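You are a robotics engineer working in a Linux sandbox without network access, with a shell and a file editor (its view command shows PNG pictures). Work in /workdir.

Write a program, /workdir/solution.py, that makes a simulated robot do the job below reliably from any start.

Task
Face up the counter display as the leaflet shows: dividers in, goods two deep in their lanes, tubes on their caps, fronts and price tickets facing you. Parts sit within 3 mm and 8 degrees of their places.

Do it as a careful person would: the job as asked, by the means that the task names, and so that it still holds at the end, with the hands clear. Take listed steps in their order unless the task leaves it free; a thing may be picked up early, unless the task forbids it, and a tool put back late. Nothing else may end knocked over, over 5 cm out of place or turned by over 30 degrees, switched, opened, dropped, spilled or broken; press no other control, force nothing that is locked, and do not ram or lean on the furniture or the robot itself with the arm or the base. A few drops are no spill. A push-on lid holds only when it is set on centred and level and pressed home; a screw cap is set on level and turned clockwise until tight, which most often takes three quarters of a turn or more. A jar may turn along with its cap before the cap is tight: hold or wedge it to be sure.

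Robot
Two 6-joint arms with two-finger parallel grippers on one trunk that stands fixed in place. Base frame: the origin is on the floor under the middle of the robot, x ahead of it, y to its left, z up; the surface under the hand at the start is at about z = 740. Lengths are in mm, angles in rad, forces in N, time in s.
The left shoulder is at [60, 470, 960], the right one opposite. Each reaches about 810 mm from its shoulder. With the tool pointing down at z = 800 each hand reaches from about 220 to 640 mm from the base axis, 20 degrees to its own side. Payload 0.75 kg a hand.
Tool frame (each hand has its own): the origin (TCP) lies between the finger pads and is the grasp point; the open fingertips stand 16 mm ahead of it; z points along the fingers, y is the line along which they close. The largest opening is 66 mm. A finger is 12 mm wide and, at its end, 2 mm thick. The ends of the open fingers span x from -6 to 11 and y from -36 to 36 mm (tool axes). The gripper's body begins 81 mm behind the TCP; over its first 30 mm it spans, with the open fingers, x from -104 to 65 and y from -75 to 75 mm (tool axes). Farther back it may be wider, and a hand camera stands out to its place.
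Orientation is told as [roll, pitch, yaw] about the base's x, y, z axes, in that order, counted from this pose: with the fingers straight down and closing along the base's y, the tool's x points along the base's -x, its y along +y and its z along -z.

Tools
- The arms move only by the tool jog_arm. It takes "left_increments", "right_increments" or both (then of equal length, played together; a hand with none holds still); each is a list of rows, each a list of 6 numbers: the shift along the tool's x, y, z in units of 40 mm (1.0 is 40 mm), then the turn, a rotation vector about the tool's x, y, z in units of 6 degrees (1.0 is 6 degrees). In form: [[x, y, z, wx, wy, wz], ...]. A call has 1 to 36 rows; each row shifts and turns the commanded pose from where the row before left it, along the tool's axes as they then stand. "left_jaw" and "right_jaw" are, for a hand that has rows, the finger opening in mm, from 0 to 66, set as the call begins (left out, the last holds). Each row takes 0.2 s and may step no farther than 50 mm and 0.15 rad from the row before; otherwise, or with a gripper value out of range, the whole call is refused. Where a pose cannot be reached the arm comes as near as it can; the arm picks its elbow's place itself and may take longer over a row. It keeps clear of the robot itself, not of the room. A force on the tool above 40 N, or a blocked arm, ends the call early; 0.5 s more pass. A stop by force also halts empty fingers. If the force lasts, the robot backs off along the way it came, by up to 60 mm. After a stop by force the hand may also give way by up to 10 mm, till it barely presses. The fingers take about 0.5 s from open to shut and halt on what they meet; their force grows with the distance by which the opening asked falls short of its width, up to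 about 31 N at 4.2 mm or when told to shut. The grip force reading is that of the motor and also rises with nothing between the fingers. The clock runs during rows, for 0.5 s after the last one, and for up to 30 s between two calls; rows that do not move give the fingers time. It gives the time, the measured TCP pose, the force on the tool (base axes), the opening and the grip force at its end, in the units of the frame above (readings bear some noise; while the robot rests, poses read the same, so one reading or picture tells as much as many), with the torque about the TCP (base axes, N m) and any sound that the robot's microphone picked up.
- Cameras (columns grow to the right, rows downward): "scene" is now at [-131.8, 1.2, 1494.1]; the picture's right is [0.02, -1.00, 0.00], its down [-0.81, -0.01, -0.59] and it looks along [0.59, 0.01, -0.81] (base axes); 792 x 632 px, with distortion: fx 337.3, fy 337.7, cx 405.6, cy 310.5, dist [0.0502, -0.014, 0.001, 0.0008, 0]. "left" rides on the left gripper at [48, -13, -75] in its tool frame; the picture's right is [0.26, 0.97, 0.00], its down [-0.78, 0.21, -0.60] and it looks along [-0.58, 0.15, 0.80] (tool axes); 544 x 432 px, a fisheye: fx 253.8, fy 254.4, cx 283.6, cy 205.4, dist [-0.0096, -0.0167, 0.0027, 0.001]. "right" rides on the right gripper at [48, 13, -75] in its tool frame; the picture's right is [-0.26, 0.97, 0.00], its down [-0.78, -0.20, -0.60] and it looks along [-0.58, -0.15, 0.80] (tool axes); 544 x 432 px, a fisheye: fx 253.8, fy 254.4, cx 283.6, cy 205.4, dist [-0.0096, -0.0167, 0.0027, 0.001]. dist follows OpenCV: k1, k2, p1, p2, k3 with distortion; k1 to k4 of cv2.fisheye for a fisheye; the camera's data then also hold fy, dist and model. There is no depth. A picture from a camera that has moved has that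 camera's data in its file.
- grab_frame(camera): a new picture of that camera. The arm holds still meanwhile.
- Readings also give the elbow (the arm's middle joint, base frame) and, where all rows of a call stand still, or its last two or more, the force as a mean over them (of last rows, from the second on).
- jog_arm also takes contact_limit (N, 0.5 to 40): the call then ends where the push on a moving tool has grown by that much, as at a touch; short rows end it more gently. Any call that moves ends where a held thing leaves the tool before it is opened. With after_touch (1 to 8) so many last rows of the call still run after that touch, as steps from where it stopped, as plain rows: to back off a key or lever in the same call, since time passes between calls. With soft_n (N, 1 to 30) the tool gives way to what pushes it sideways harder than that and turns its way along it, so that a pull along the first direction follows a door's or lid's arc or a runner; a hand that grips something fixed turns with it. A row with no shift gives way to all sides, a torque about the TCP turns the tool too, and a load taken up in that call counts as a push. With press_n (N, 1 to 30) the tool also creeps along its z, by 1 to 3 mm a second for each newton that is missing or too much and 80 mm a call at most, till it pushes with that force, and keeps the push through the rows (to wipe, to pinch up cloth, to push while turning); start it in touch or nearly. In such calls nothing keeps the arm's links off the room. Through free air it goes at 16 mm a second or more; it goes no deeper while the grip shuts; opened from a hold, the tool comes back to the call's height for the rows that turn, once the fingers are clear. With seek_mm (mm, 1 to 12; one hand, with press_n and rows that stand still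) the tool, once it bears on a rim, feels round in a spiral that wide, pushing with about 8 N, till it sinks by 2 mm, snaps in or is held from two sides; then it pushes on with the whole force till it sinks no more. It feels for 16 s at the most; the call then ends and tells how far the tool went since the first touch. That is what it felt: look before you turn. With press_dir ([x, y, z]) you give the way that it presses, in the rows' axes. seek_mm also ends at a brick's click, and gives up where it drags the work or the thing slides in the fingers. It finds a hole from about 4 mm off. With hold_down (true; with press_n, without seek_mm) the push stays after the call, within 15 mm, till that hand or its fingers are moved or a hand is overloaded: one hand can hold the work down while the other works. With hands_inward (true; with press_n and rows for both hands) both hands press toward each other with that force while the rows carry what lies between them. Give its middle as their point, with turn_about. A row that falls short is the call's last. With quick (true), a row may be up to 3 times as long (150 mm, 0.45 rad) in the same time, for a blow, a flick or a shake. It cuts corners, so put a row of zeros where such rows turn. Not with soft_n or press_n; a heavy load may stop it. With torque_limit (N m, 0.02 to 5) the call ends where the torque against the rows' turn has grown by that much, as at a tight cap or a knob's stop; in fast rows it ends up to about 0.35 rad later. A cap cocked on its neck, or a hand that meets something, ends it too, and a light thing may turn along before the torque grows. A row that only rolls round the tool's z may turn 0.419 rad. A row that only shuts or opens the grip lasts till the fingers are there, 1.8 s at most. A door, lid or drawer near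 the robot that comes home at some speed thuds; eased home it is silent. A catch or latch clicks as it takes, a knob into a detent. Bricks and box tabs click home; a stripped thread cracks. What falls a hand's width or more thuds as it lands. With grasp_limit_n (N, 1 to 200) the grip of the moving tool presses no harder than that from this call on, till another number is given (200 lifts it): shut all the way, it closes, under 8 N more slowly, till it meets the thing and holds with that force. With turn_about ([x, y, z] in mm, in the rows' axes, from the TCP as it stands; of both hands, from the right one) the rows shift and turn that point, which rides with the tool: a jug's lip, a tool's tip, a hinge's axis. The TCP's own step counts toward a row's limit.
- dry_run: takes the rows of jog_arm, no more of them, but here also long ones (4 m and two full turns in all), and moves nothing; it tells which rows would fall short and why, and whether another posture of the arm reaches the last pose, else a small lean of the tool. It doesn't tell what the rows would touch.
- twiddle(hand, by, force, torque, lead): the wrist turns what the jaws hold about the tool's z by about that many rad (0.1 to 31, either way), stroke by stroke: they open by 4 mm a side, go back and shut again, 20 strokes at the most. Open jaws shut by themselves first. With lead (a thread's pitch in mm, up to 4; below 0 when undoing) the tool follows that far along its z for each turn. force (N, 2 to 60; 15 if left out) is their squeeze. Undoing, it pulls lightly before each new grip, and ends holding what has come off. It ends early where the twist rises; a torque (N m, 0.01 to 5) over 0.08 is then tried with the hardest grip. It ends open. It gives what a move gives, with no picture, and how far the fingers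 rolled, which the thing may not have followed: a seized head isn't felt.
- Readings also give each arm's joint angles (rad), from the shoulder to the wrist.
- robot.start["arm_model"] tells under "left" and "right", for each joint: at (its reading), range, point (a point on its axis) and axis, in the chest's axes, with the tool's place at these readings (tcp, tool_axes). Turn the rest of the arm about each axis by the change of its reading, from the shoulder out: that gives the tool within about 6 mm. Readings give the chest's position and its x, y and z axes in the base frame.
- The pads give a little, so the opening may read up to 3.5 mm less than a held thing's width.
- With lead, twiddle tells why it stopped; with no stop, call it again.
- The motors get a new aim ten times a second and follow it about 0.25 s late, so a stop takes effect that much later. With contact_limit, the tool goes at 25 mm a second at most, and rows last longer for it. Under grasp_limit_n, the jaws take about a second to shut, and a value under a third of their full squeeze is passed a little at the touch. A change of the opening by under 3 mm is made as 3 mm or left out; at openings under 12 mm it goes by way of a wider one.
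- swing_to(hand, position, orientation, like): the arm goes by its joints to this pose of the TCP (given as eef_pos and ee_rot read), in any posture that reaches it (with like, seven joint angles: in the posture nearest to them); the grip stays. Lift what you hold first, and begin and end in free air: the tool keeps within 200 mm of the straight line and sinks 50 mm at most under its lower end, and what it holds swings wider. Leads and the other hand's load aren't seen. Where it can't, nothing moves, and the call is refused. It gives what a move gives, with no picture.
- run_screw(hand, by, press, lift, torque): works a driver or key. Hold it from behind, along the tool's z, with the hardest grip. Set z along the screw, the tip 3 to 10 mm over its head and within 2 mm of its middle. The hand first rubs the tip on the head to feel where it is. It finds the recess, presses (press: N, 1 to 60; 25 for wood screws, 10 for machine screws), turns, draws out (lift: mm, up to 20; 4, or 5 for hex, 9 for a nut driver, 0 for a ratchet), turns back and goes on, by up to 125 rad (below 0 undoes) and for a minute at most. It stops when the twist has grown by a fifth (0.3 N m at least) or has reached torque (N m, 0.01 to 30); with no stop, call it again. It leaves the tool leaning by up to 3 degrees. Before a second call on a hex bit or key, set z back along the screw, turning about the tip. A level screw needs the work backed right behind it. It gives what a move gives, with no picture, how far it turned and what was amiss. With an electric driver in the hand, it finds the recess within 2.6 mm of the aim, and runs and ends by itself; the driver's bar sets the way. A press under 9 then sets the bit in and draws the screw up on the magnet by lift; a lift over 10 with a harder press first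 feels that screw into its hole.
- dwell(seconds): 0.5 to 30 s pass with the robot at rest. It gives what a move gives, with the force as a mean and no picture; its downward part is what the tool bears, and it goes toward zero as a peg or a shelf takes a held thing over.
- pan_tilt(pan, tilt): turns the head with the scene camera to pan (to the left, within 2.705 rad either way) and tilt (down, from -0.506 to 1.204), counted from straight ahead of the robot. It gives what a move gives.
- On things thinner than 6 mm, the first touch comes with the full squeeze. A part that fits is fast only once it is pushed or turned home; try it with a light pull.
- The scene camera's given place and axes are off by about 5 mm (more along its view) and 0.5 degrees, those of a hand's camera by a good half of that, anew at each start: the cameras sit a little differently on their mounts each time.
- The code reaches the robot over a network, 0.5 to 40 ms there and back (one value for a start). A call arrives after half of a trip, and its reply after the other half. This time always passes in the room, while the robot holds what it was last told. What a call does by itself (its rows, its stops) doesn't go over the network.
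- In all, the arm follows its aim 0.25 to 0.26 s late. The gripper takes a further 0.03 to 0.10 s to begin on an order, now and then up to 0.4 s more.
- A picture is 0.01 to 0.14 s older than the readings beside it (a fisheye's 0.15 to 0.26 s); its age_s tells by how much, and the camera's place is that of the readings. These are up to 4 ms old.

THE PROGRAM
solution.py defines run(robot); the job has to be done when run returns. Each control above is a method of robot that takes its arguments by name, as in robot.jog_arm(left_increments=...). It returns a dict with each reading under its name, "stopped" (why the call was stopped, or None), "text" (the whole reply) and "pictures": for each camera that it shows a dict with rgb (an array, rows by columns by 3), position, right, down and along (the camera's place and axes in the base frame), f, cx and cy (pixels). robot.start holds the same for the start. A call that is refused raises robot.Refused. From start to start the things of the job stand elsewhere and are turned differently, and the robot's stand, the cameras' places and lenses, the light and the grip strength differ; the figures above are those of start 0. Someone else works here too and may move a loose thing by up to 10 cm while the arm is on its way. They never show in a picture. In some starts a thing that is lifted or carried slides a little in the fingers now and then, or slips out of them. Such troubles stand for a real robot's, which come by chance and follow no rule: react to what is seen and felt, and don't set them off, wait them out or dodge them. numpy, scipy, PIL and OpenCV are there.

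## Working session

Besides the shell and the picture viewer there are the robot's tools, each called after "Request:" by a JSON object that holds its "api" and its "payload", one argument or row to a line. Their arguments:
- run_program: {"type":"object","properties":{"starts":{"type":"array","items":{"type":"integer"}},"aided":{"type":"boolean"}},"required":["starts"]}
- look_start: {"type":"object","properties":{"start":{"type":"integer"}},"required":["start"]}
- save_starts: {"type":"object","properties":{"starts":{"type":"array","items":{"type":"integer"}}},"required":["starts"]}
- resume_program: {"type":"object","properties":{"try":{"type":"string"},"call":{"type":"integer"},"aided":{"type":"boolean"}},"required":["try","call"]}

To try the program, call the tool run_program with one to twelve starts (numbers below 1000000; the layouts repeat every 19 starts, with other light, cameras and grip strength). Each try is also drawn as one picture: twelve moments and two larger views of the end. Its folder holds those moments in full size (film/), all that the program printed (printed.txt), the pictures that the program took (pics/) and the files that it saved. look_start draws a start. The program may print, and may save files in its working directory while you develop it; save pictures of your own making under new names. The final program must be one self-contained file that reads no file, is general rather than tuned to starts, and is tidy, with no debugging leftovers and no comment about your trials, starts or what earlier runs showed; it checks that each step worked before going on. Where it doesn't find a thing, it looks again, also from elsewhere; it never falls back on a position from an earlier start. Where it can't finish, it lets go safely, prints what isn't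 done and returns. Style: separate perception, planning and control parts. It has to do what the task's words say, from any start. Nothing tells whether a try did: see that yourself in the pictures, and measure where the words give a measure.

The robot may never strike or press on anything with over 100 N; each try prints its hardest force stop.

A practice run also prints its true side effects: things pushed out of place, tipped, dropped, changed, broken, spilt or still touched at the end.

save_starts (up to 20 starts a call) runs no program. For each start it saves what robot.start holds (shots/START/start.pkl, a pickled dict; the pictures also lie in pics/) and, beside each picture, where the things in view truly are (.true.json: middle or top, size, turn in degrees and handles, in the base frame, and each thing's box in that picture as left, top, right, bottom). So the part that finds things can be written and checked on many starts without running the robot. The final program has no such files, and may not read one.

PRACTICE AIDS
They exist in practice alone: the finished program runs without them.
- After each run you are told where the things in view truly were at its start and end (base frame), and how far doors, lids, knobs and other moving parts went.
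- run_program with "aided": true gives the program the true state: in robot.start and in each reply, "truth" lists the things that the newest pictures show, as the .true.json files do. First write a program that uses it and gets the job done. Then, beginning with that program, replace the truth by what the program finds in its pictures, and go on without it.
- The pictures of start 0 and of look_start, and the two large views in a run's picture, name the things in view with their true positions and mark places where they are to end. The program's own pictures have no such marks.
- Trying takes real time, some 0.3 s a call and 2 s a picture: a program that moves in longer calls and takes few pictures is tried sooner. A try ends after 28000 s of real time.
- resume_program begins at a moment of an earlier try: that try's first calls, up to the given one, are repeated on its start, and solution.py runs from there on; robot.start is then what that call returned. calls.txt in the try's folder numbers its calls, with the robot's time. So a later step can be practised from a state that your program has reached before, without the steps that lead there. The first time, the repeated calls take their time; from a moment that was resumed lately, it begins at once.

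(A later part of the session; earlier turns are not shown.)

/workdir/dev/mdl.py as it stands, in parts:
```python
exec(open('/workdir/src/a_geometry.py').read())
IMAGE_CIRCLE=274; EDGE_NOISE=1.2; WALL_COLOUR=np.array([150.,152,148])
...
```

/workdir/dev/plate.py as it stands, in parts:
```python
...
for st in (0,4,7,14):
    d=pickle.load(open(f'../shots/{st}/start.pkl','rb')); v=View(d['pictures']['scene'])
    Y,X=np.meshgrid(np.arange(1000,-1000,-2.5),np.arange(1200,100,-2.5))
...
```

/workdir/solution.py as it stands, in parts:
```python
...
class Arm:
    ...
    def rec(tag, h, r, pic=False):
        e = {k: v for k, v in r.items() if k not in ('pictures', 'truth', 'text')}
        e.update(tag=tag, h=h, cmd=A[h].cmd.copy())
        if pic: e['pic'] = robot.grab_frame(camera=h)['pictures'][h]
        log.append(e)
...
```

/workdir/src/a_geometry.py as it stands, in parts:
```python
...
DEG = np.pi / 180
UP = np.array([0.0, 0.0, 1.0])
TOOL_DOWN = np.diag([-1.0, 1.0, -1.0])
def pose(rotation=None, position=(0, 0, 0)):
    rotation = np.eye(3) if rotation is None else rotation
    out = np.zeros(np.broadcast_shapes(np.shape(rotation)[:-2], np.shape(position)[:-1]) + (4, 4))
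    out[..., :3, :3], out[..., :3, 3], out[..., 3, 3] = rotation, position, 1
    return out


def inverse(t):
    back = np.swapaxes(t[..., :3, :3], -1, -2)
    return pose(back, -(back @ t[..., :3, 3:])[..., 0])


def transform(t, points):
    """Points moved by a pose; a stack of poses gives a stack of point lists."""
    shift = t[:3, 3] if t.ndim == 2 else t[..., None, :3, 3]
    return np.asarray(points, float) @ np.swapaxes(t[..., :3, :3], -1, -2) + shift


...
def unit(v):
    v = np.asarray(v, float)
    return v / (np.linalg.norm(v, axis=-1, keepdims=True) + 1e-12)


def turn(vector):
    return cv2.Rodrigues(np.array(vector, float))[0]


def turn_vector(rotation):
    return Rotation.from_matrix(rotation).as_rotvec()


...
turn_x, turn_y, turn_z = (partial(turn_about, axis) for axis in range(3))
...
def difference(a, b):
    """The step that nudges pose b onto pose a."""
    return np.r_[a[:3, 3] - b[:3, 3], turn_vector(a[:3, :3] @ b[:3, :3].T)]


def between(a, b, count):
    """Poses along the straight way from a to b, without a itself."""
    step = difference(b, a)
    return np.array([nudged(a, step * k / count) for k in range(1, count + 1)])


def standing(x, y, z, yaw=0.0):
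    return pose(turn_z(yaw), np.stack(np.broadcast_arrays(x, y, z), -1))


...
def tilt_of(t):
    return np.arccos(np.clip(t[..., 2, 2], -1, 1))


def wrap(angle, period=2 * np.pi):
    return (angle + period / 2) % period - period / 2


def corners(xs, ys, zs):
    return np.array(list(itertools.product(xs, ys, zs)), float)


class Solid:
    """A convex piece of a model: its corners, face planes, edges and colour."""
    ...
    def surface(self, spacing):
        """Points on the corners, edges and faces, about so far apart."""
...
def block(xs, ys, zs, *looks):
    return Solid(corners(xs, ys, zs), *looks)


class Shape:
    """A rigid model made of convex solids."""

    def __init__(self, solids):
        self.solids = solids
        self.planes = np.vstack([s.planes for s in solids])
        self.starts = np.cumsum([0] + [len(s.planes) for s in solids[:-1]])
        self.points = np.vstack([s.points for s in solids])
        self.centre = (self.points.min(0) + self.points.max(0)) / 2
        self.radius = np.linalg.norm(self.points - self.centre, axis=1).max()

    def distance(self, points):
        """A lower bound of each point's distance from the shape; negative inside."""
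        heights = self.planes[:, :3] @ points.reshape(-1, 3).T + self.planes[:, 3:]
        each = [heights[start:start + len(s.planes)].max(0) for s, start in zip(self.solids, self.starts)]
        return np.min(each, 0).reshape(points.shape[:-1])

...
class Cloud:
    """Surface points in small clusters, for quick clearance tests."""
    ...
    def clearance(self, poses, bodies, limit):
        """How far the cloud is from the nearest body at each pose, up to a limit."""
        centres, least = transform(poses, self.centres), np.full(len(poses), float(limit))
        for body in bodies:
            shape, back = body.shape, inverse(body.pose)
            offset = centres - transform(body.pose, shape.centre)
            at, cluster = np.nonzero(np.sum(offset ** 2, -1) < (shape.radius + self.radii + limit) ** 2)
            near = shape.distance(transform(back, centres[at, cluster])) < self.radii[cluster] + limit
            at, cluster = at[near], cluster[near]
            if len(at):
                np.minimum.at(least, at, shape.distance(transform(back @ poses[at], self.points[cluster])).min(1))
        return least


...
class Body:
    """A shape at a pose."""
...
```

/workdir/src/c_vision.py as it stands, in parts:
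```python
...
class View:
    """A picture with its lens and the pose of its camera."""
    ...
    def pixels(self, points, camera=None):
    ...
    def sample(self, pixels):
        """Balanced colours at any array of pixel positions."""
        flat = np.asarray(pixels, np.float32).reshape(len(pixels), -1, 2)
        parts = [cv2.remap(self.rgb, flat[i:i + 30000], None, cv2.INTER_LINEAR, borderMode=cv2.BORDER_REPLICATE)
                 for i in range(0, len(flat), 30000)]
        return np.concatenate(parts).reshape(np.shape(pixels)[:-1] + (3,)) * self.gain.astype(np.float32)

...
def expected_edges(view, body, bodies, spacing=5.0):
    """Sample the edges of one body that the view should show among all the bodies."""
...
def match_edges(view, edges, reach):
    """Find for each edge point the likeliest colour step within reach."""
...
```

View /workdir/v/a.png

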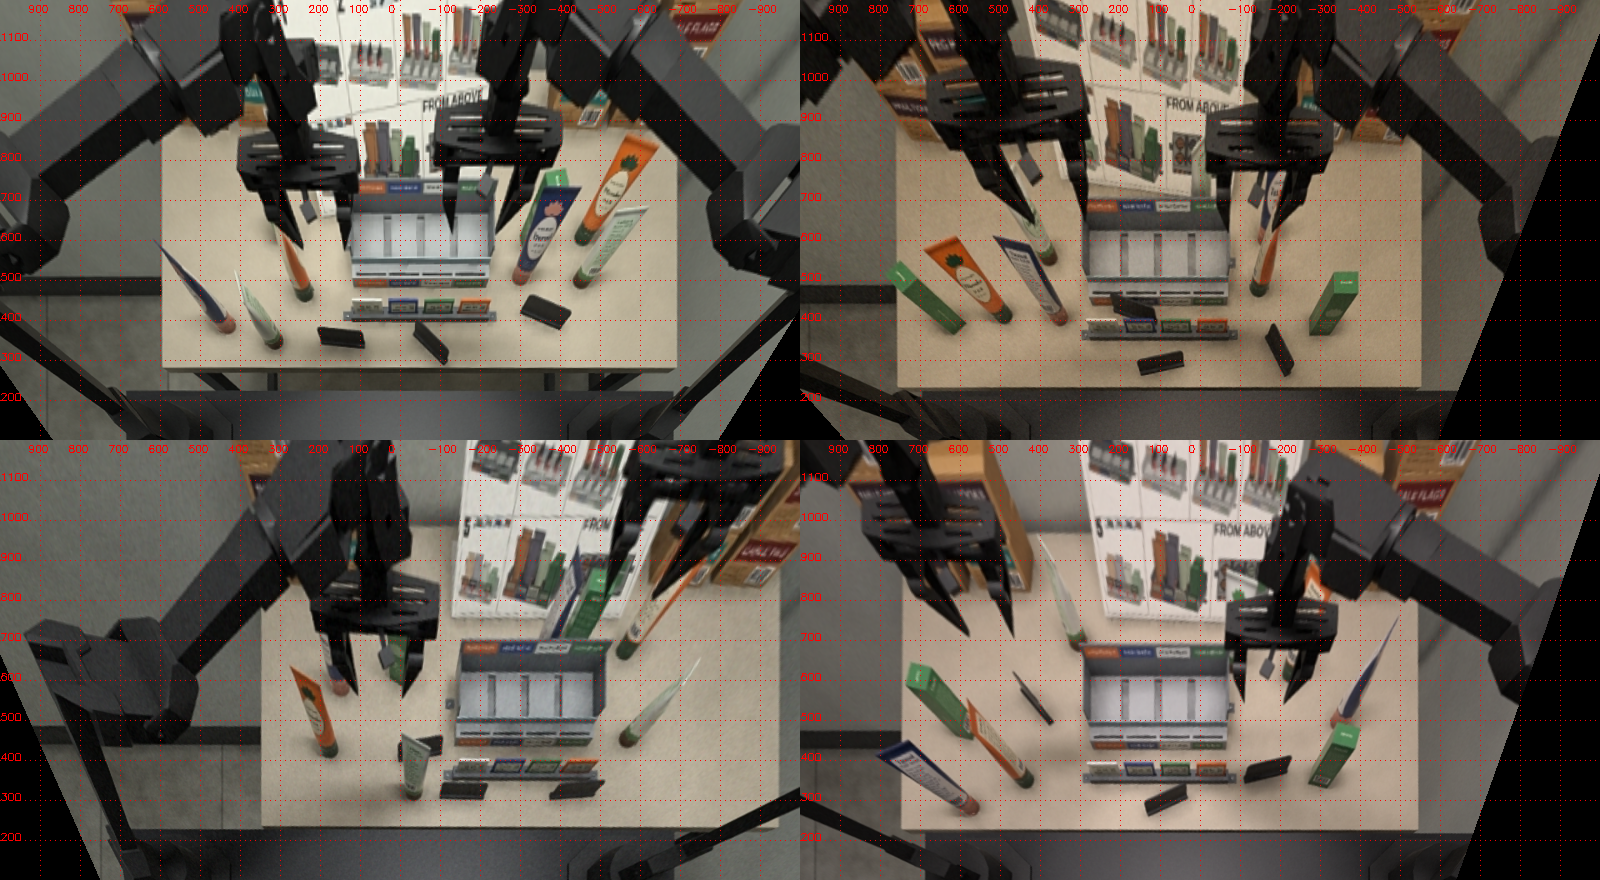

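```bash
cd /workdir/src; python3 - <<'E'
s=open('a_geometry.py').read()
s=s.replace('''    """A rigid model made of convex solids."""

    def __init__(self, solids):
        self.solids = solids
''','''    """A rigid model made of convex solids, with a plainer hull for clearance tests."""

    def __init__(self, solids, hull=None):
        self.solids = solids
        self.hull = Shape(hull) if hull else self
''').replace("shape, back = body.shape, inverse(body.pose)","shape, back = body.shape.hull, inverse(body.pose)")
open('a_geometry.py','w').write(s)
E
cat > b_models.py <<'E'


# ======================================================================
# Models: the robot's hand and its surroundings
# ======================================================================

TABLE_Z = 740.0
IMAGE_CIRCLE = 274
EDGE_NOISE = 1.2
WALL_COLOUR = np.array([150.0, 152.0, 148.0])
TABLE_COLOUR = (205, 195, 178)
BLACK = (45, 45, 45)
WIDE_OPEN = 66.0
SIDES = {"left": -1.0, "right": 1.0}


def finger_solids(gap):
    tip = [(7.9, 0, 16), (-1.8, 0, 16), (7.9, 1.9, 16), (-1.8, 1.9, 16),
           (19.6, 5.5, -39.5), (19.7, 23.9, -39.5), (-26.9, 6.6, -57), (-26.9, 24, -57)]
    knuckle = [(x, y, z) for y in (6.5, 27) for x, z in
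               [(19, -37), (27, -41), (31, -49), (30, -56), (24, -62), (-22, -60), (-22, -52)]]
    carriage = corners((-22.5, 22), (7, 27), (-73, -57))
    return [Solid((np.array(points) + [0, gap / 2, 0]) * [1, side, 1], BLACK, points is tip)
            for side in (1, -1) for points in (tip, knuckle, carriage)]


@lru_cache(None)
def hand_shape(gap):
    """What a hand's own camera sees of it, in the tool frame."""
    return Shape(finger_solids(gap) + [block((-16, 16), (-75, 75), (-99, -72), BLACK, False)])


@lru_cache(None)
def hand_cloud(hand, gap):
    """The whole gripper with its camera and bracket, in the tool frame."""
    rail = np.vstack([corners((-17, 17), (-76, 76), (-99, -73)), corners((-36, 32), (-25, 25), (-101, -82))])
    bracket = [(x, y, z) for y in (-24, 24) for x, z in [(-95, -91), (-113, -122), (-80, -139), (-35, -110), (-35, -132)]]
    camera = corners((30, 66), SIDES[hand] * np.array([1, 25]), (-94, -71))
    body = [Solid(rail), Solid(bracket), Solid(camera), block((-36, 22), (-20, 20), (-147, -99))]
    fingers = [solid.surface(4 if solid.tracked else 9) for solid in finger_solids(gap)]
    return Cloud(np.vstack(fingers + [solid.surface(11) for solid in body]))


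ROBOT_BASE = Body(Shape([block((-300, 188), (-620, 620), (600, 838)), block((-220, -40), (-90, 90), (838, 1600))]
                        + [block((-40, 135), (y - 75, y + 75), (838, 1000)) for y in (-470, 470)]), pose())
E
cat > e_paths.py <<'E'


# ======================================================================
# Planning: kinematics and paths
# ======================================================================

UPPER_ARM, FOREARM, WRIST_TO_TOOL = 305.9, 300.0, 199.7
ELBOW_BEND = np.arctan2(60, 300)
JOINT_LOW = np.array([-2.0, -1.6, ELBOW_BEND + 0.22, -3.0, -1.78, -3.0])
JOINT_HIGH = np.array([2.0, 1.15, 2.85, 3.0, 1.9, 3.0])
JOINT_WEIGHT = np.array([1.5, 1.5, 1.0, 0.4, 0.6, 0.35])
ARM_RADII = np.array([45, 45, 45, 45, 38, 36, 36, 38, 42, 42, 42, 36])


class Kinematics:
    """One arm's geometry. Every method takes single joint vectors or stacks of them."""

    def __init__(self, hand):
        self.hand, self.side = hand, SIDES[hand]
        self.shoulder = np.array([60.0, -470.0 * self.side, 960.0])

    def links(self, q):
        """The elbow, the wrist, the tool pose and the six joint axes."""
        q = np.asarray(q, float)
        waist = turn_z(self.side * q[..., 0])
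        elbow = self.shoulder + (waist @ turn_y(q[..., 1] + ELBOW_BEND))[..., 2] * UPPER_ARM
        forearm = waist @ turn_y(q[..., 1] + q[..., 2]) @ turn_z(self.side * q[..., 3])
        wrist = elbow + forearm[..., 2] * FOREARM
        tool = forearm @ turn_y(q[..., 4]) @ turn_z(self.side * q[..., 5])
        axes = np.stack([self.side * waist[..., 2], waist[..., 1], waist[..., 1],
                         self.side * forearm[..., 2], forearm[..., 1], self.side * tool[..., 2]], -2)
        return elbow, wrist, pose(tool, wrist + tool[..., 2] * WRIST_TO_TOOL), axes

    def tool(self, q):
        return self.links(q)[2]

    def jacobian(self, q, point=None):
        """Shift of a point on the tool, and turn of the tool, for each joint (6 x 6)."""
        elbow, wrist, tool, axes = self.links(q)
        origins = np.array([self.shoulder, self.shoulder, elbow, wrist, wrist, wrist])
        return np.vstack([np.cross(axes, (tool[:3, 3] if point is None else point) - origins).T, axes.T])

    def torques(self, q, payload=0.0):
        """What the arm's weight and a payload in kg put on each joint, in N m."""
        elbow, wrist, tool, _ = self.links(q)
        masses = [(0.8, 0.3 * self.shoulder + 0.7 * elbow, 2), (0.74, 0.43 * elbow + 0.57 * wrist, 3),
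                  (0.96, wrist + 85 * tool[:3, 2], 6), (payload, tool[:3, 3], 6)]
        return sum(-9.81e-3 * kg * self.jacobian(q, at)[2] * (np.arange(6) < joints) for kg, at, joints in masses)

    def solve(self, poses):
        """Joint angles for tool poses, one set for each way of bending the wrist; NaN beyond reach."""
        reach = poses[..., :3, 3] - poses[..., :3, 2] * WRIST_TO_TOOL - self.shoulder
        cosine = (np.sum(reach ** 2, -1) - UPPER_ARM ** 2 - FOREARM ** 2) / (2 * UPPER_ARM * FOREARM)
        bend = np.arccos(np.clip(cosine, -1, 1))
        azimuth = np.arctan2(reach[..., 1], reach[..., 0])
        lean = (np.arctan2(np.hypot(reach[..., 0], reach[..., 1]), reach[..., 2])
                - np.arctan2(FOREARM * np.sin(bend), UPPER_ARM + FOREARM * np.cos(bend)))
        w = np.swapaxes(turn_z(azimuth) @ turn_y(lean + bend), -1, -2) @ poses[..., :3, :3]
        q = np.stack([np.stack([self.side * azimuth, lean - ELBOW_BEND, bend + ELBOW_BEND,
                                self.side * np.arctan2(way * w[..., 1, 2], way * w[..., 0, 2]),
                                way * np.arccos(np.clip(w[..., 2, 2], -1, 1)),
                                self.side * np.arctan2(way * w[..., 2, 1], -way * w[..., 2, 0])], -1)
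                      for way in (1, -1)], -2)
        return np.where(np.abs(cosine)[..., None, None] < 1, q, np.nan)

    @staticmethod
    def slack(q):
        """The distance from the nearest joint limit; negative if beyond it or out of reach."""
        return np.nan_to_num(np.minimum(q - JOINT_LOW, JOINT_HIGH - q).min(-1), nan=-1.0)

    def track(self, poses, q):
        """Joint angles along a row of poses, going on from q; None if the arm cannot follow."""
        path = []
        for options in self.solve(np.asarray(poses)):
            jump = np.abs(options - q).max(1)
            if not np.min(jump) < 0.7 or self.slack(options[np.argmin(jump)]) < 0:
                return None
            q = options[np.argmin(jump)]
            path.append(q)
        return np.array(path)

    def line(self, q, goal, step=8.0):
        """Joint angles along the straight way of the tool from posture q to a goal pose."""
        start = self.tool(q)
        way = difference(goal, start)
        count = 1 + int(max(np.linalg.norm(way[:3]), 200 * np.linalg.norm(way[3:])) / step)
        return self.track(between(start, goal, count), q)


@dataclass
class Mover:
    """An arm, its finger gap and what it holds, among obstacles."""
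    arm: Kinematics
    bodies: list
    gap: float = WIDE_OPEN
    load: Cloud = None
    in_hand: np.ndarray = None

    def clearance(self, q, limit=30.0):
        """The least room that arm, hand and load have in each of a stack of postures, up to a limit."""
        elbow, wrist, tool, _ = self.arm.links(np.atleast_2d(q))
        shoulder = self.arm.shoulder
        balls = np.stack([shoulder + (elbow - shoulder) * t for t in (0.4, 0.6, 0.8, 1)]
                         + [elbow + (wrist - elbow) * t for t in (0.15, 0.3, 0.45, 0.6, 0.75, 0.88, 1)]
                         + [wrist + 40 * tool[:, :3, 2]], 1)
        least = np.full(len(tool), float(limit))
        for body in self.bodies:
            hull = body.shape.hull
            local = transform(inverse(body.pose), balls)
            at, ball = np.nonzero(np.linalg.norm(local - hull.centre, axis=-1) < hull.radius + ARM_RADII + limit)
            if len(at):
                np.minimum.at(least, at, hull.distance(local[at, ball]) - ARM_RADII[ball])
        parts = [(hand_cloud(self.arm.hand, round(self.gap)), tool)]
        if self.load is not None:
            parts.append((self.load, tool @ self.in_hand))
        for cloud, poses in parts:
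            least = np.minimum(least, cloud.clearance(poses, self.bodies + [ROBOT_BASE], limit))
            apart = np.linalg.norm(transform(poses, cloud.centres)[:, :, None] - balls[:, None, :6], axis=-1)
            least = np.minimum(least, (apart - cloud.radii[:, None] - ARM_RADII[:6]).min((1, 2)) + 15)
        return least

    def tilt(self, q):
        return tilt_of(self.arm.tool(q) @ self.in_hand) if self.load is not None else np.zeros(len(q))

    def passable(self, a, b, room, tilt):
        """Whether the straight way between two postures keeps so much room; less will do near its ends."""
        count = 3 + int(np.abs(b - a) @ [35, 35, 25, 12, 18, 9])
        part = np.linspace(0, 1, count)
        way = a + part[:, None] * (b - a)
        if self.tilt(way).max() > tilt:
            return False
        ends = self.clearance(way[[0, -1]], room) - 2
        needed = np.minimum(room - 2, np.minimum(ends[0] + 40 * part, ends[1] + 40 * (1 - part)))
        return all(np.all(self.clearance(way[k::4], room) >= needed[k::4]) for k in (2, 0, 1, 3) if k < count)

    def waypoints(self, a, b, count, rng):
        """Random postures above the table with the tool turned much as at either end."""
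        ends = self.arm.tool(np.array([a, b]))
        mix = rng.random((count, 1))
        places = ends[0, :3, 3] * mix + ends[1, :3, 3] * (1 - mix) + rng.normal(0, 1, (count, 3)) * [90, 90, 0]
        places[:, 2] = rng.uniform(ends[:, 2, 3].min(), 1220, count)
        scale = rng.choice([0.2, 0.8, 2.0], count)
        turns = turn_z(rng.normal(0, scale)) @ turn_y(rng.normal(0, 0.15, count)) @ turn_x(rng.normal(0, 0.15, count))
        q = self.arm.solve(pose(turns @ ends[rng.integers(2, size=count), :3, :3], places)).reshape(-1, 6)
        raised = np.array([a, b])[rng.integers(2, size=count // 5)]
        raised[:, 1:3] += rng.normal((-0.3, 0.1), 0.2, (len(raised), 2))
        q = np.vstack([q, raised])
        return q[self.arm.slack(q) > 0.03]

    def route(self, a, b, rng):
        """Postures to pass on the way from a to b, ending with b; None if none is found."""
        level = self.tilt(np.array([a, b])).max()
        for count, room, tilt in ((0, 28, 0.4), (100, 28, 0.4), (250, 22, 0.7), (400, 14, 1.2)):
            nodes = np.array([a, b])
            if count:
                more = self.waypoints(a, b, count, rng)
                nodes = np.vstack([nodes, more[(self.clearance(more, room) >= room) & (self.tilt(more) < level + tilt)]])
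            cost = np.linalg.norm((nodes[:, None] - nodes) * JOINT_WEIGHT, axis=-1)
            cost, passed = cost + 0.15 * cost ** 2 + 0.3, set()
            for _ in range(1 + count // 2):
                total, before = dijkstra(cost, indices=0, return_predecessors=True)
                if np.isinf(total[1]):
                    break
                chain = [1]
                while chain[0]:
                    chain.insert(0, before[chain[0]])
                for i, j in zip(chain, chain[1:]):
                    if (i, j) not in passed and not self.passable(nodes[i], nodes[j], room, level + tilt):
                        cost[i, j] = cost[j, i] = np.inf
                        break
                    passed.add((i, j))
                else:
                    return nodes[chain[1:]]
        return None
E
cat > g_arm.py <<'E'


# ======================================================================
# Control: one arm
# ======================================================================

SAG_PER_TORQUE = np.array([0.0, 3.1, 1.0, 0.0, 0.0, 0.0]) * 1e-3
PLAY = np.array([3.5, 4.0, 4.0, 4.0, 4.5, 4.0]) * 1e-3
PLAY_PER_TORQUE = np.array([0.0, 2.0, 1.5, 0.0, 0.0, 0.0]) * 1e-3
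SAG_PER_LOAD = np.array([0.0, 10.0, 8.0, 10.0, 10.0, 0.0]) * 1e-3


class Trouble(Exception):
    """A step did not work as planned."""


class Arm:
    """Moves one arm so that its joint readings follow a path, leading them by their sag and friction."""

    def __init__(self, robot, hand):
        self.robot, self.hand = robot, hand
        self.model = Kinematics(hand)
        self.payload = 0.0
        self.drift = np.zeros(6)
        self.read(robot.start)
        self.aim = self.q

    def read(self, reply):
        self.reply = reply
        turned = Rotation.from_euler("xyz", reply[f"{self.hand}_ee_rot"]).as_matrix()
        self.reading = pose(turned @ TOOL_DOWN, reply[f"{self.hand}_eef_pos"])
        self.gap = float(reply[f"{self.hand}_finger_gap"])
        q = np.delete(np.array(reply[f"{self.hand}_joint angles"], float), 2)
        weight = np.array([1, 1, 1, 120, 120, 120])[:, None]
        slope = self.model.jacobian(q) * weight
        miss = difference(self.reading, self.model.tool(q)) * weight[:, 0]
        self.q = q + np.linalg.solve(slope.T @ slope + 3000 * np.eye(6), slope.T @ miss)

    def lag(self, q):
        """Where the joints rest relative to their aim: the middle of their play, and half its width."""
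        own, loaded = self.model.torques(q), self.model.torques(q, self.payload)
        return (SAG_PER_TORQUE * own + SAG_PER_LOAD * (loaded - own) + self.drift,
                PLAY + PLAY_PER_TORQUE * np.abs(loaded))

    def lead(self, path):
        """Aims that draw the joints along a path, and the way each joint goes last."""
        aims, way, last = [], np.zeros(6), self.q.copy()
        for q in path:
            moves = np.abs(q - last) > 6e-4
            way[moves], last[moves] = np.sign(q - last)[moves], q[moves]
            middle, play = self.lag(q)
            aims.append(q - middle + way * play)
        return aims, way

    def jog(self, aims, **options):
        """Send joint aims as rows of tool increments."""
        rows = []
        for aim in aims:
            count = 1
            while True:
                poses = self.model.tool(np.linspace(self.aim, aim, count + 1))
                steps = inverse(poses[:-1]) @ poses[1:]
                steps = np.c_[steps[:, :3, 3], turn_vector(steps[:, :3, :3])]
                if np.all(np.linalg.norm(steps.reshape(-1, 2, 3), axis=2) < (48, 0.145)):
                    break
                count += 1
            rows += (steps / np.repeat([40, 6 * DEG], 3)).tolist()
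            self.aim = aim
        for first in range(0, len(rows), 36):
            self.read(self.robot.jog_arm(**{f"{self.hand}_increments": rows[first:first + 36]}, **options))
            self.check()

    def swing(self, aim):
        goal = self.model.tool(aim)
        try:
            self.read(self.robot.swing_to(
                hand=self.hand, position=goal[:3, 3].tolist(), like=np.insert(aim, 2, 0).tolist(),
                orientation=Rotation.from_matrix(goal[:3, :3] @ TOOL_DOWN).as_euler("xyz").tolist()))
        except self.robot.Refused as refusal:
            raise Trouble(f"the {self.hand} arm cannot go there: {refusal}") from None
        self.aim = aim
        self.check()

    def check(self):
        reason = self.reply["stopped"]
        if reason:
            self.aim = self.q
            raise Trouble(f"the {self.hand} arm was stopped: {reason}")

    def follow(self, path, learn=True):
        """Pass through postures, one a row, and come to rest in the middle of the joints' play."""
        aims, way = self.lead(path)
        first = self.q + aims[0] - path[0]
        middle, _ = self.lag(path[-1])
        self.jog([first] + aims + [aims[-1], path[-1] - middle])
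        if learn:
            self.drift += 0.6 * np.abs(way) * np.clip(self.q - path[-1], -0.02, 0.02)

    def travel(self, postures):
        """Go straight from posture to posture; a stretch with the wrist near straight is swung."""
        for goal in postures:
            start = self.q
            way = np.linspace(start, goal, 20)
            if np.abs(way[:, 4]).min() < 0.2:
                count = 1 + int(np.abs((goal - start) * JOINT_WEIGHT).max() / 0.5)
                for q in np.linspace(start, goal, count + 1)[1:]:
                    self.swing(self.lead([q])[0][0])
                continue
            tools = self.model.tool(way)
            steps = inverse(tools[:-1]) @ tools[1:]
            count = 2 + int(max(np.linalg.norm(steps[:, :3, 3], axis=1).sum() / 35,
                                np.linalg.norm(turn_vector(steps[:, :3, :3]), axis=1).sum() / 0.11,
                                np.abs(goal - start).max() / 0.15))
            part = np.arange(1, count + 1) / count
            self.follow(start + (part - np.sin(2 * np.pi * part) / 20)[:, None] * (goal - start))

    def set_jaw(self, gap, **options):
        self.jog([self.aim] * 3, **{f"{self.hand}_jaw": float(gap)}, **options)
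E
cat > ../dev/rec.py <<'E'


class Recorder:
    def __init__(self, robot):
        self._r, self.log, self.start, self.Refused = robot, [], robot.start, robot.Refused
        self.notes = []
    def __getattr__(self, name):
        f = getattr(self._r, name)
        def call(**kw):
            e = dict(name=name, kw=kw); self.log.append(e)
            try: e['reply'] = f(**kw)
            except self.Refused as x:
                e['refused'] = str(x); print('REFUSED', name, x); raise
            if e['reply'].get('stopped'): print('STOPPED', len(self.log), name, e['reply']['stopped'])
            return e['reply']
        return call
    def note(self, **kw):
        self.notes.append(dict(call=len(self.log), **kw))
    def save(self):
        import pickle
        pickle.dump(dict(start=self.start, log=self.log, notes=self.notes), open('log.pkl', 'wb'))
np.set_printoptions(precision=2, suppress=True, linewidth=170)
E
cd ../dev; cat > e4.py <<'E'


def camera_mount(hand):
    s = -SIDES[hand]
    z = unit([-0.578, 0.151*s, 0.802]); x = unit([0.256*s, 0.967, 0]); x = unit(x - z*(x@z))
    return pose(np.c_[x, np.cross(z, x), z], [48, -13*s, -75])
def truth_bodies(truth):
    B = [Body(Shape([block(*[(-s/2, s/2) for s in t['size']])]), standing(*t['centre'], t['yaw']*DEG)) for t in truth if t['name'] != 'leaflet']
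    b = [t for t in truth if t['name'] == 'blue price ticket'][0]['centre']; x0, y0 = b[0], b[1]-42.5
    D = Shape([block((72,234),(-167,167),(0,46)), block((228,234),(-167,167),(0,100)), block((108,234),(163,167),(0,75)), block((108,234),(-167,-163),(0,75)), block((-14,14),(-172,172),(0,16))])
    B += [Body(D, standing(x0, y0, 740)), Body(Shape([block((-128,620),(-650,650),(-40,0))]), standing(x0, y0, 740)), Body(Shape([block((460,700),(-650,650),(0,400))]), standing(x0, y0, 740))]
    for t in truth:
        if t['name'] == 'leaflet':
            pts = [(x, y, z) for x in (-210, 210) for y, z in ((-97, 0), (97, 0), (60, 265), (70, 265))]
            B.append(Body(Shape([Solid(pts)]), standing(*t['centre'][:2], 740, t['yaw']*DEG)))
    return B, x0, y0
def view_postures(arm, mover, at, dist, az, el, room=25):
    out = []
    along = np.array([np.cos(az)*np.cos(el), np.sin(az)*np.cos(el), -np.sin(el)])
    for roll in np.arange(0, 360, 20)*DEG:
        x = unit(np.cross(along, UP)); C = pose(np.c_[x, np.cross(along, x), along] @ turn_z(roll) @ turn_x(-0.2), at - dist*along)
        for q in arm.model.solve(C @ inverse(camera_mount(arm.hand))):
            if arm.model.slack(q) > 0.1 and abs(q[4]) > 0.3: out.append(q)
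    if not out: return []
    out = np.array(out); out = out[mover.clearance(out) >= room]
    return sorted(out, key=lambda q: np.linalg.norm((q-arm.q)*JOINT_WEIGHT))
PARK = np.array([-0.6, -0.6, 1.9, 0, 1.5, 0])
def run(robot):
    robot = Recorder(robot); rng = np.random.default_rng(0)
    try:
        truth = list(robot.start['truth']); arms = {h: Arm(robot, h) for h in SIDES}
        bodies, x0, y0 = truth_bodies(truth)
        def go(a, q):
            r = Mover(a.model, bodies).route(a.q, q, rng)
            if r is None: print('no route'); return False
            for g in r:
                q0 = a.q; a.travel([g]); robot.note(kind='move', hand=a.hand, q0=q0, goal=g, q=a.q, drift=a.drift.copy())
                print(a.hand, 'err', (a.q-g)*1000, 'drift', a.drift*1000, 'dir', np.sign(g-q0).astype(int), 'mm', a.reading[:3,3]-a.model.tool(g)[:3,3])
            return True
        for a in arms.values():
            a.swing(a.q + [0, -0.03, 0, 0, 0, 0]); go(a, PARK)
        r = robot.grab_frame(camera='scene'); truth = r['truth']; print(len(truth), [t['name'] for t in truth])
        bodies, x0, y0 = truth_bodies(truth)
        def shoot(a, at, dist, az, el, tag, room=25):
            for q in view_postures(a, Mover(a.model, bodies), np.array(at, float), dist, az*DEG, el*DEG, room)[:3]:
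                if go(a, q):
                    robot.grab_frame(camera=a.hand); robot.note(kind='pic', hand=a.hand, tag=tag, q=a.q, reading=a.reading); return True
            return False
        for h, a in arms.items():
            for t in truth:
                if 'ticket' in t['name'] or t['name'] == 'leaflet' or (t['centre'][1] > y0) != (h == 'left'): continue
                n = 0
                for k in range(8):
                    az = t['yaw'] + 45*k; d = 150 if 'divider' in t['name'] else 200
                    if 'tube' not in t['name'] and k % 2 == 0 and k > 2: continue
                    for el in ((15, 30, 45) if k % 2 == 0 else (45, 60)):
                        if shoot(a, t['centre'], d, az, el, t): n += 1; break
                print(t['name'], n)
            s = -SIDES[h]
            for at, d, az, el in (((82, 40*s, 30), 125, 0, 75), ((82, 100*s, 30), 125, -60*s, 70), ((130, 80*s, 30), 130, 0, 70), ((200, 80*s, 30), 140, -20*s, 60), ((0, 60*s, 30), 140, 0, 50), ((0, 100*s, 30), 140, -70*s, 55)):
                print('tray', shoot(a, np.array(at)+[x0, y0, 740], d, az, el, 'tray', 18))
            go(a, PARK)
    finally:
        robot.save()
E
cat > bx.sh <<'E'
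#!/bin/bash
cd /workdir; cat src/[a-g]_*.py dev/rec.py "${@/#/dev/}" > solution.py
E
chmod +x bx.sh; ./bx.sh e4.py
cat > fake.py <<'E'
import sys, pickle, json, time, numpy as np
sys.path.insert(0,'/workdir'); import solution as S
from scipy.spatial.transform import Rotation
class Fake:
    class Refused(Exception): pass
    def __init__(s, st):
        s.start=pickle.load(open(f'/workdir/shots/{st}/start.pkl','rb')); tr={}
        for c in ('scene','left','right'):
            for t in json.load(open(f'/workdir/shots/{st}/pics/000_{c}.true.json'))['things']: tr[(t['name'],*t['centre'])]=t
        s.start['truth']=s.truth=list(tr.values()); s.K={h:S.Kinematics(h) for h in S.SIDES}
        s.q={h:np.delete(np.array(s.start[h+'_joint angles']),2) for h in S.SIDES}; s.n=0; s.t=0; s.gap={h:66. for h in S.SIDES}
    def reply(s):
        s.n+=1; r={'stopped':None,'truth':s.truth,'t':s.t}
        for h in s.q:
            T=s.K[h].tool(s.q[h]); r[h+'_eef_pos']=T[:3,3]; r[h+'_ee_rot']=Rotation.from_matrix(T[:3,:3]@S.TOOL_DOWN).as_euler('xyz'); r[h+'_joint angles']=np.insert(s.q[h],2,0); r[h+'_finger_gap']=s.gap[h]
        return r
    def swing_to(s,hand,position,orientation,like): s.q[hand]=np.delete(np.array(like),2); s.t+=1.5; return s.reply()
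    def grab_frame(s,camera): return s.reply()
    def jog_arm(s,**kw):
        for h in s.q:
            s.gap[h]=kw.get(h+'_jaw',s.gap[h])
            for row in kw.get(h+'_increments',[]):
                row=np.array(row); T=s.K[h].tool(s.q[h])@S.pose(S.turn(row[3:]*6*S.DEG),row[:3]*40); o=s.K[h].solve(T); s.q[h]=o[np.argmin(np.abs(o-s.q[h]).max(1))]; s.t+=.2
        s.t+=.5
        return s.reply()
if __name__=='__main__':
    S.SAG_PER_TORQUE*=0; t=time.time(); f=Fake(int(sys.argv[1])); S.run(f); print(f.n,'calls',f.t,'s sim',time.time()-t,'s')
E
OMP_NUM_THREADS=1 python3 fake.py 0 | grep -v err
```

```text
15 ['lane divider', 'lane divider', 'lane divider', 'orange tube', 'orange tube', 'orange price ticket', 'navy tube', 'navy tube', 'blue price ticket', 'white tube', 'white tube', 'white price ticket', 'green serum box', 'green serum box', 'green price ticket']
lane divider 1
orange tube 3
navy tube 5
white tube 4
green serum box 2
tray False
tray False
tray False
tray False
tray True
tray True
lane divider 2
lane divider 3
orange tube 1
navy tube 4
white tube 4
green serum box 0
tray False
tray False
tray False
tray False
tray False
tray True
124 calls 305.2999999999928 s sim 13.762165546417236 s
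```

```bash
cd /workdir/dev; sed -i 's/for at, d, az, el in (((82, 40.*/for at, d, az, el in (((82, 40*s, 30), 140, 0, 75), ((82, 100*s, 30), 140, -60*s, 60), ((82, 100*s, 30), 150, -30*s, 35), ((130, 80*s, 30), 150, 0, 70), ((190, 80*s, 30), 165, -20*s, 55), ((0, 60*s, 30), 150, 0, 40), ((0, 100*s, 30), 150, -70*s, 55)):/; s/d = 150 if/d = 165 if/' e4.py; ./bx.sh e4.py; for s in 2 9 12 16 6; do echo $s; OMP_NUM_THREADS=1 python3 fake.py $s | grep -v err | tail -n +2 | tr '\n' ';'; echo; done
```

```text
2
lane divider 2;lane divider 0;orange tube 3;navy tube 6;white tube 8;green serum box 3;tray False;tray False;tray False;tray False;tray False;tray True;tray True;lane divider 5;orange tube 8;navy tube 2;white tube 1;green serum box 4;tray True;tray True;tray False;tray True;tray True;tray True;tray True;189 calls 403.3999999999886 s sim 10.9433012008667 s;
9
orange tube 5;navy tube 6;white tube 4;green serum box 6;tray False;tray True;tray False;tray True;tray False;tray True;tray True;lane divider 4;lane divider 3;lane divider 0;orange tube 8;navy tube 4;white tube 5;green serum box 5;tray False;tray True;tray False;tray True;tray True;tray False;tray False;203 calls 449.09999999998666 s sim 10.38644003868103 s;
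12
lane divider 3;lane divider 1;no route;orange tube 8;navy tube 6;white tube 1;green serum box 1;tray True;tray True;tray False;tray True;tray False;tray True;tray True;lane divider 4;orange tube 3;navy tube 2;no route;no route;no route;white tube 5;green serum box 5;tray True;tray False;tray False;tray True;tray False;tray True;tray False;181 calls 372.29999999999023 s sim 22.199464321136475 s;
16
lane divider 2;orange tube 5;navy tube 7;white tube 4;green serum box 4;tray True;tray True;tray False;tray True;tray True;tray True;tray True;lane divider 3;lane divider 2;orange tube 3;navy tube 3;white tube 6;green serum box 5;tray True;tray True;tray False;tray True;tray False;tray True;tray True;189 calls 435.2999999999866 s sim 13.208488702774048 s;
6
lane divider 3;lane divider 5;orange tube 4;navy tube 2;white tube 5;green serum box 6;tray False;tray False;tray False;tray False;tray False;tray False;tray True;lane divider 3;orange tube 3;navy tube 5;white tube 5;green serum box 6;tray False;tray False;tray False;tray False;tray True;no route;no route;no route;tray False;tray True;189 calls 412.3999999999892 s sim 18.894931077957153 s;
```

Request:
{"api": "run_program", "payload": {
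  "starts": [2],
  "aided": true
}}

```text
start 2: the program ran to its end; ended at 417 s after 188 calls; force stops 0; side effects: none; picture: runs/006_start2/film.png
truly, at the start (base frame, mm): lane divider middle [436.0, 228.0, 767.0], turned -149.0 degrees; lane divider middle [401.0, -83.0, 767.0], turned -160.0 degrees; lane divider middle [307.0, -414.0, 767.0], turned 69.0 degrees; orange tube middle [488.0, 102.0, 835.0], turned -68.0 degrees; orange tube middle [423.0, -591.0, 835.0], turned 34.0 degrees; orange price ticket middle [358.0, -277.0, 770.0], turned -90.0 degrees; navy tube middle [586.0, -344.0, 840.0], turned -131.0 degrees; navy tube middle [311.0, 129.0, 840.0], turned -23.0 degrees; blue price ticket middle [358.0, -107.0, 770.0], turned -90.0 degrees; white tube middle [413.0, 346.0, 825.0], turned 69.0 degrees; white tube middle [551.0, -432.0, 825.0], turned -8.0 degrees; white price ticket middle [358.0, -22.0, 770.0], turned -90.0 degrees; green serum box middle [465.0, -403.0, 807.0], turned -104.0 degrees; green serum box middle [671.0, 195.0, 807.0], turned -48.0 degrees; green price ticket middle [358.0, -192.0, 770.0], turned -90.0 degrees
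truly, at the end (base frame, mm): lane divider middle [436.0, 228.0, 767.0], turned -149.0 degrees; lane divider middle [401.0, -83.0, 767.0], turned -160.0 degrees; lane divider middle [307.0, -414.0, 767.0], turned 69.0 degrees; orange tube middle [488.0, 102.0, 835.0], turned -68.0 degrees; orange tube middle [423.0, -591.0, 835.0], turned 34.0 degrees; orange price ticket middle [358.0, -277.0, 770.0], turned -90.0 degrees; navy tube middle [586.0, -344.0, 840.0], turned -131.0 degrees; navy tube middle [311.0, 129.0, 840.0], turned -23.0 degrees; blue price ticket middle [358.0, -107.0, 770.0], turned -90.0 degrees; white tube middle [413.0, 346.0, 825.0], turned 69.0 degrees; white tube middle [551.0, -432.0, 825.0], turned -8.0 degrees; white price ticket middle [358.0, -22.0, 770.0], turned -90.0 degrees; green serum box middle [465.0, -403.0, 807.0], turned -104.0 degrees; green serum box middle [671.0, 195.0, 807.0], turned -48.0 degrees; green price ticket middle [358.0, -192.0, 770.0], turned -90.0 degrees
63] dir [ 1 -1  1 -1 -1  1] mm [1.41 2.54 1.11]
right err [ 0.    1.62  2.85 -3.8  -1.13  3.54] drift [-0.72 -2.69  5.75  5.05 -1.89 -1.63] dir [ 0 -1 -1  0  0  0] mm [-0.25 -0.02 -1.29]
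right err [ 0.18  4.18 -0.69 -0.25  3.87 -1.37] drift [-0.72 -2.69  5.75  5.05 -1.89 -1.63] dir [-1 -1  1 -1 -1  1] mm [ 0.76 -0.2  -0.96]
right err [ 0.9  -6.11 -0.37 -3.8  -1.82  2.25] drift [-0.72 -6.35  5.53  5.05 -2.98 -0.28] dir [-1  1 -1  1 -1  1] mm [ 0.02 -0.04  2.03]
green serum box 4
right err [ 3.42  9.65 -9.51 -5.36  8.44  2.77] drift [-0.72 -6.35  5.53  5.05 -2.98 -0.28] dir [ 1  1 -1  1  1 -1] mm [ 1.08  1.1  -0.91]
right err [ 4.52 -2.08  4.15 -7.17  0.5   4.2 ] drift [ 1.99 -7.6   8.02  0.75 -2.68  2.24] dir [ 1  1 -1  1  1 -1] mm [-1.59 -0.14 -0.1 ]
tray True
right err [-0.8   5.28 -4.42 -2.74  4.28 -0.41] drift [ 1.99 -4.44  5.37  0.75 -2.68  2.24] dir [ 0 -1  1  0  0  0] mm [ 0.58 -0.64 -1.26]
right err [-2.85  1.55 -1.55 -3.29  2.85 -4.02] drift [ 0.28 -3.51  4.44 -1.23 -0.97 -0.17] dir [-1 -1  1 -1 -1 -1] mm [ 0.6  -1.57 -0.35]
tray True
tray False
right err [-0.35  5.29 -4.79  4.63  0.41 -3.3 ] drift [ 0.06 -0.33  1.57  1.55 -0.72 -2.15] dir [ 1  1 -1 -1  1 -1] mm [ 0.31  0.74 -1.69]
right err [ 0.08  0.26 -2.49  5.23  2.23 -4.75] drift [ 0.06 -0.18  0.08  4.69 -0.72 -5.  ] dir [ 1  1  1 -1 -1  1] mm [-0.3   0.29  0.11]
tray True
right err [-1.57 -5.47  6.41  1.29 -1.41  1.5 ] drift [-0.88 -3.46  3.92  5.47 -1.57 -4.1 ] dir [-1 -1 -1  1 -1  1] mm [-0.79 -1.41  0.67]
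right err [ 2.52  4.54 -4.14 -5.14  2.68  1.12] drift [ 0.63 -0.74  1.44  2.38  0.04 -3.42] dir [ 1  1  1 -1  1 -1] mm [ 0.4   0.88 -0.69]
tray True
right err [ 0.68 -0.35  6.32 -0.44 -4.44  5.5 ] drift [ 1.04 -0.95  5.23  2.12 -2.62 -0.12] dir [ 1 -1  1 -1  1  1] mm [-1.17 -0.91 -1.6 ]
right err [-4.98  2.34 -4.34  1.12  2.32 -3.33] drift [-1.95  0.46  2.62  2.12 -1.23 -2.12] dir [-1  1  1  1  1 -1] mm [ 1.79 -0.52  0.05]
tray True
right err [ 1.55  0.61 -2.2  -0.05  4.73  1.23] drift [-1.02  0.83  1.31  2.08  1.61 -1.38] dir [-1 -1  1  1 -1 -1] mm [-0.26  0.14  0.3 ]
right err [ 1.33 -3.48  2.69 -3.6   0.67  0.87] drift [-0.22 -1.26  2.92 -0.08  2.01 -0.86] dir [-1  1  1  1 -1 -1] mm [-0.73 -0.36  0.55]
tray True
right err [-0.49  6.91 -6.43 -1.04 -0.    0.24] drift [-0.52  2.88 -0.94 -0.7   2.01 -0.72] dir [-1 -1 -1  1  1  1] mm [ 1.94 -0.33  0.18]
right err [ 1.93  6.12 -7.11 -3.67  5.97  0.92] drift [ 0.64  6.56 -5.2  -2.9   5.59 -0.16] dir [-1 -1 -1 -1  1  1] mm [ 0.43 -0.58  0.67]
```

```bash
cd /workdir/dev; cat > lib.py <<'E'
import glob, pickle, json, time, os
for _f in sorted(glob.glob('/workdir/src/*.py')): exec(compile(open(_f).read(), _f, 'exec'))
np.set_printoptions(precision=2, suppress=True, linewidth=170)
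def load(run):
    return pickle.load(open(glob.glob(f'/workdir/runs/{run:03d}_*')[0]+'/log.pkl','rb')) if isinstance(run,int) else pickle.load(open(run+'/log.pkl','rb'))
def tile(ims,name,n=3):
    ims=list(ims)
    while len(ims)%n: ims.append(np.zeros_like(ims[0]))
    cv2.imwrite('/workdir/v/'+name,np.vstack([np.hstack(ims[i:i+n]) for i in range(0,len(ims),n)]))
def overlay(view,sets,scale=2):
    im=cv2.resize(np.clip(view.rgb[:,:,::-1]*view.gain[::-1],0,255).astype(np.uint8),None,fx=scale,fy=scale,interpolation=cv2.INTER_CUBIC)
    for e in sets:
        px=view.pixels(transform(e.body.pose,e.points))
        for i,p in enumerate(px):
            c=(0,255,255)
            if e.found is not None:
                r=abs((p-e.found[i])@e.normals[i]); c=(0,220,0) if r<1 and e.weight[i]>.3 else (0,0,255) if e.weight[i]>.3 else (255,0,255)
            cv2.circle(im,tuple(np.rint(((p+.5)*scale-.5)*8).astype(int)),8,c,-1,cv2.LINE_AA,3)
    return im
def show(view,tracked,bodies,scale=2,reach=2):
    sets=[expected_edges(view,b,bodies) for b in tracked]
    for e in sets: match_edges(view,e,reach)
    return overlay(view,sets,scale)
def read_pose(r,h): return pose(Rotation.from_euler('xyz',r[h+'_ee_rot']).as_matrix()@TOOL_DOWN,r[h+'_eef_pos'])
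def upright(view,at,fov=60,size=(260,400),im=None):
    eye=view.pose[:3,3]; z=unit(np.array(at)-eye); x=unit(np.cross(z,UP)); y=np.cross(z,x); f=size[1]/2/np.tan(fov*DEG/2)
    u,v=np.meshgrid(np.arange(size[0])-size[0]/2,np.arange(size[1])-size[1]/2)
    px=view.pixels(eye+u[...,None]*x+v[...,None]*y+f*z)
    return np.clip(view.sample(px)[:,:,::-1],0,255).astype(np.uint8).copy()
fm=lambda v,k=1:' '.join('%6.1f'%(x*k) for x in v)
E
cat > t1.py <<'E'
exec(open('lib.py').read())
L=load(6); ims=[]; tr=[]
for n in L['notes']:
    if n['kind']!='pic': continue
    v=View(L['log'][n['call']-1]['reply']['pictures'][n['hand']])
    if n['tag']=='tray': tr.append(v.rgb[:,:,::-1].astype(np.uint8)); continue
    t=n['tag']; im=upright(v,t['centre'],62,(200,320)); d=np.array(t['centre'])-v.pose[:3,3]
    cv2.putText(im,'%d az%d'%(n['call'],wrap(np.arctan2(d[1],d[0])-(t['yaw']+90)*DEG)/DEG),(2,12),0,.45,(0,0,255)); ims.append(im)
tile(ims,'a.png',9); tile(tr,'b.png',3)
E
OMP_NUM_THREADS=1 python3 t1.py
```

```text
(no output)
```

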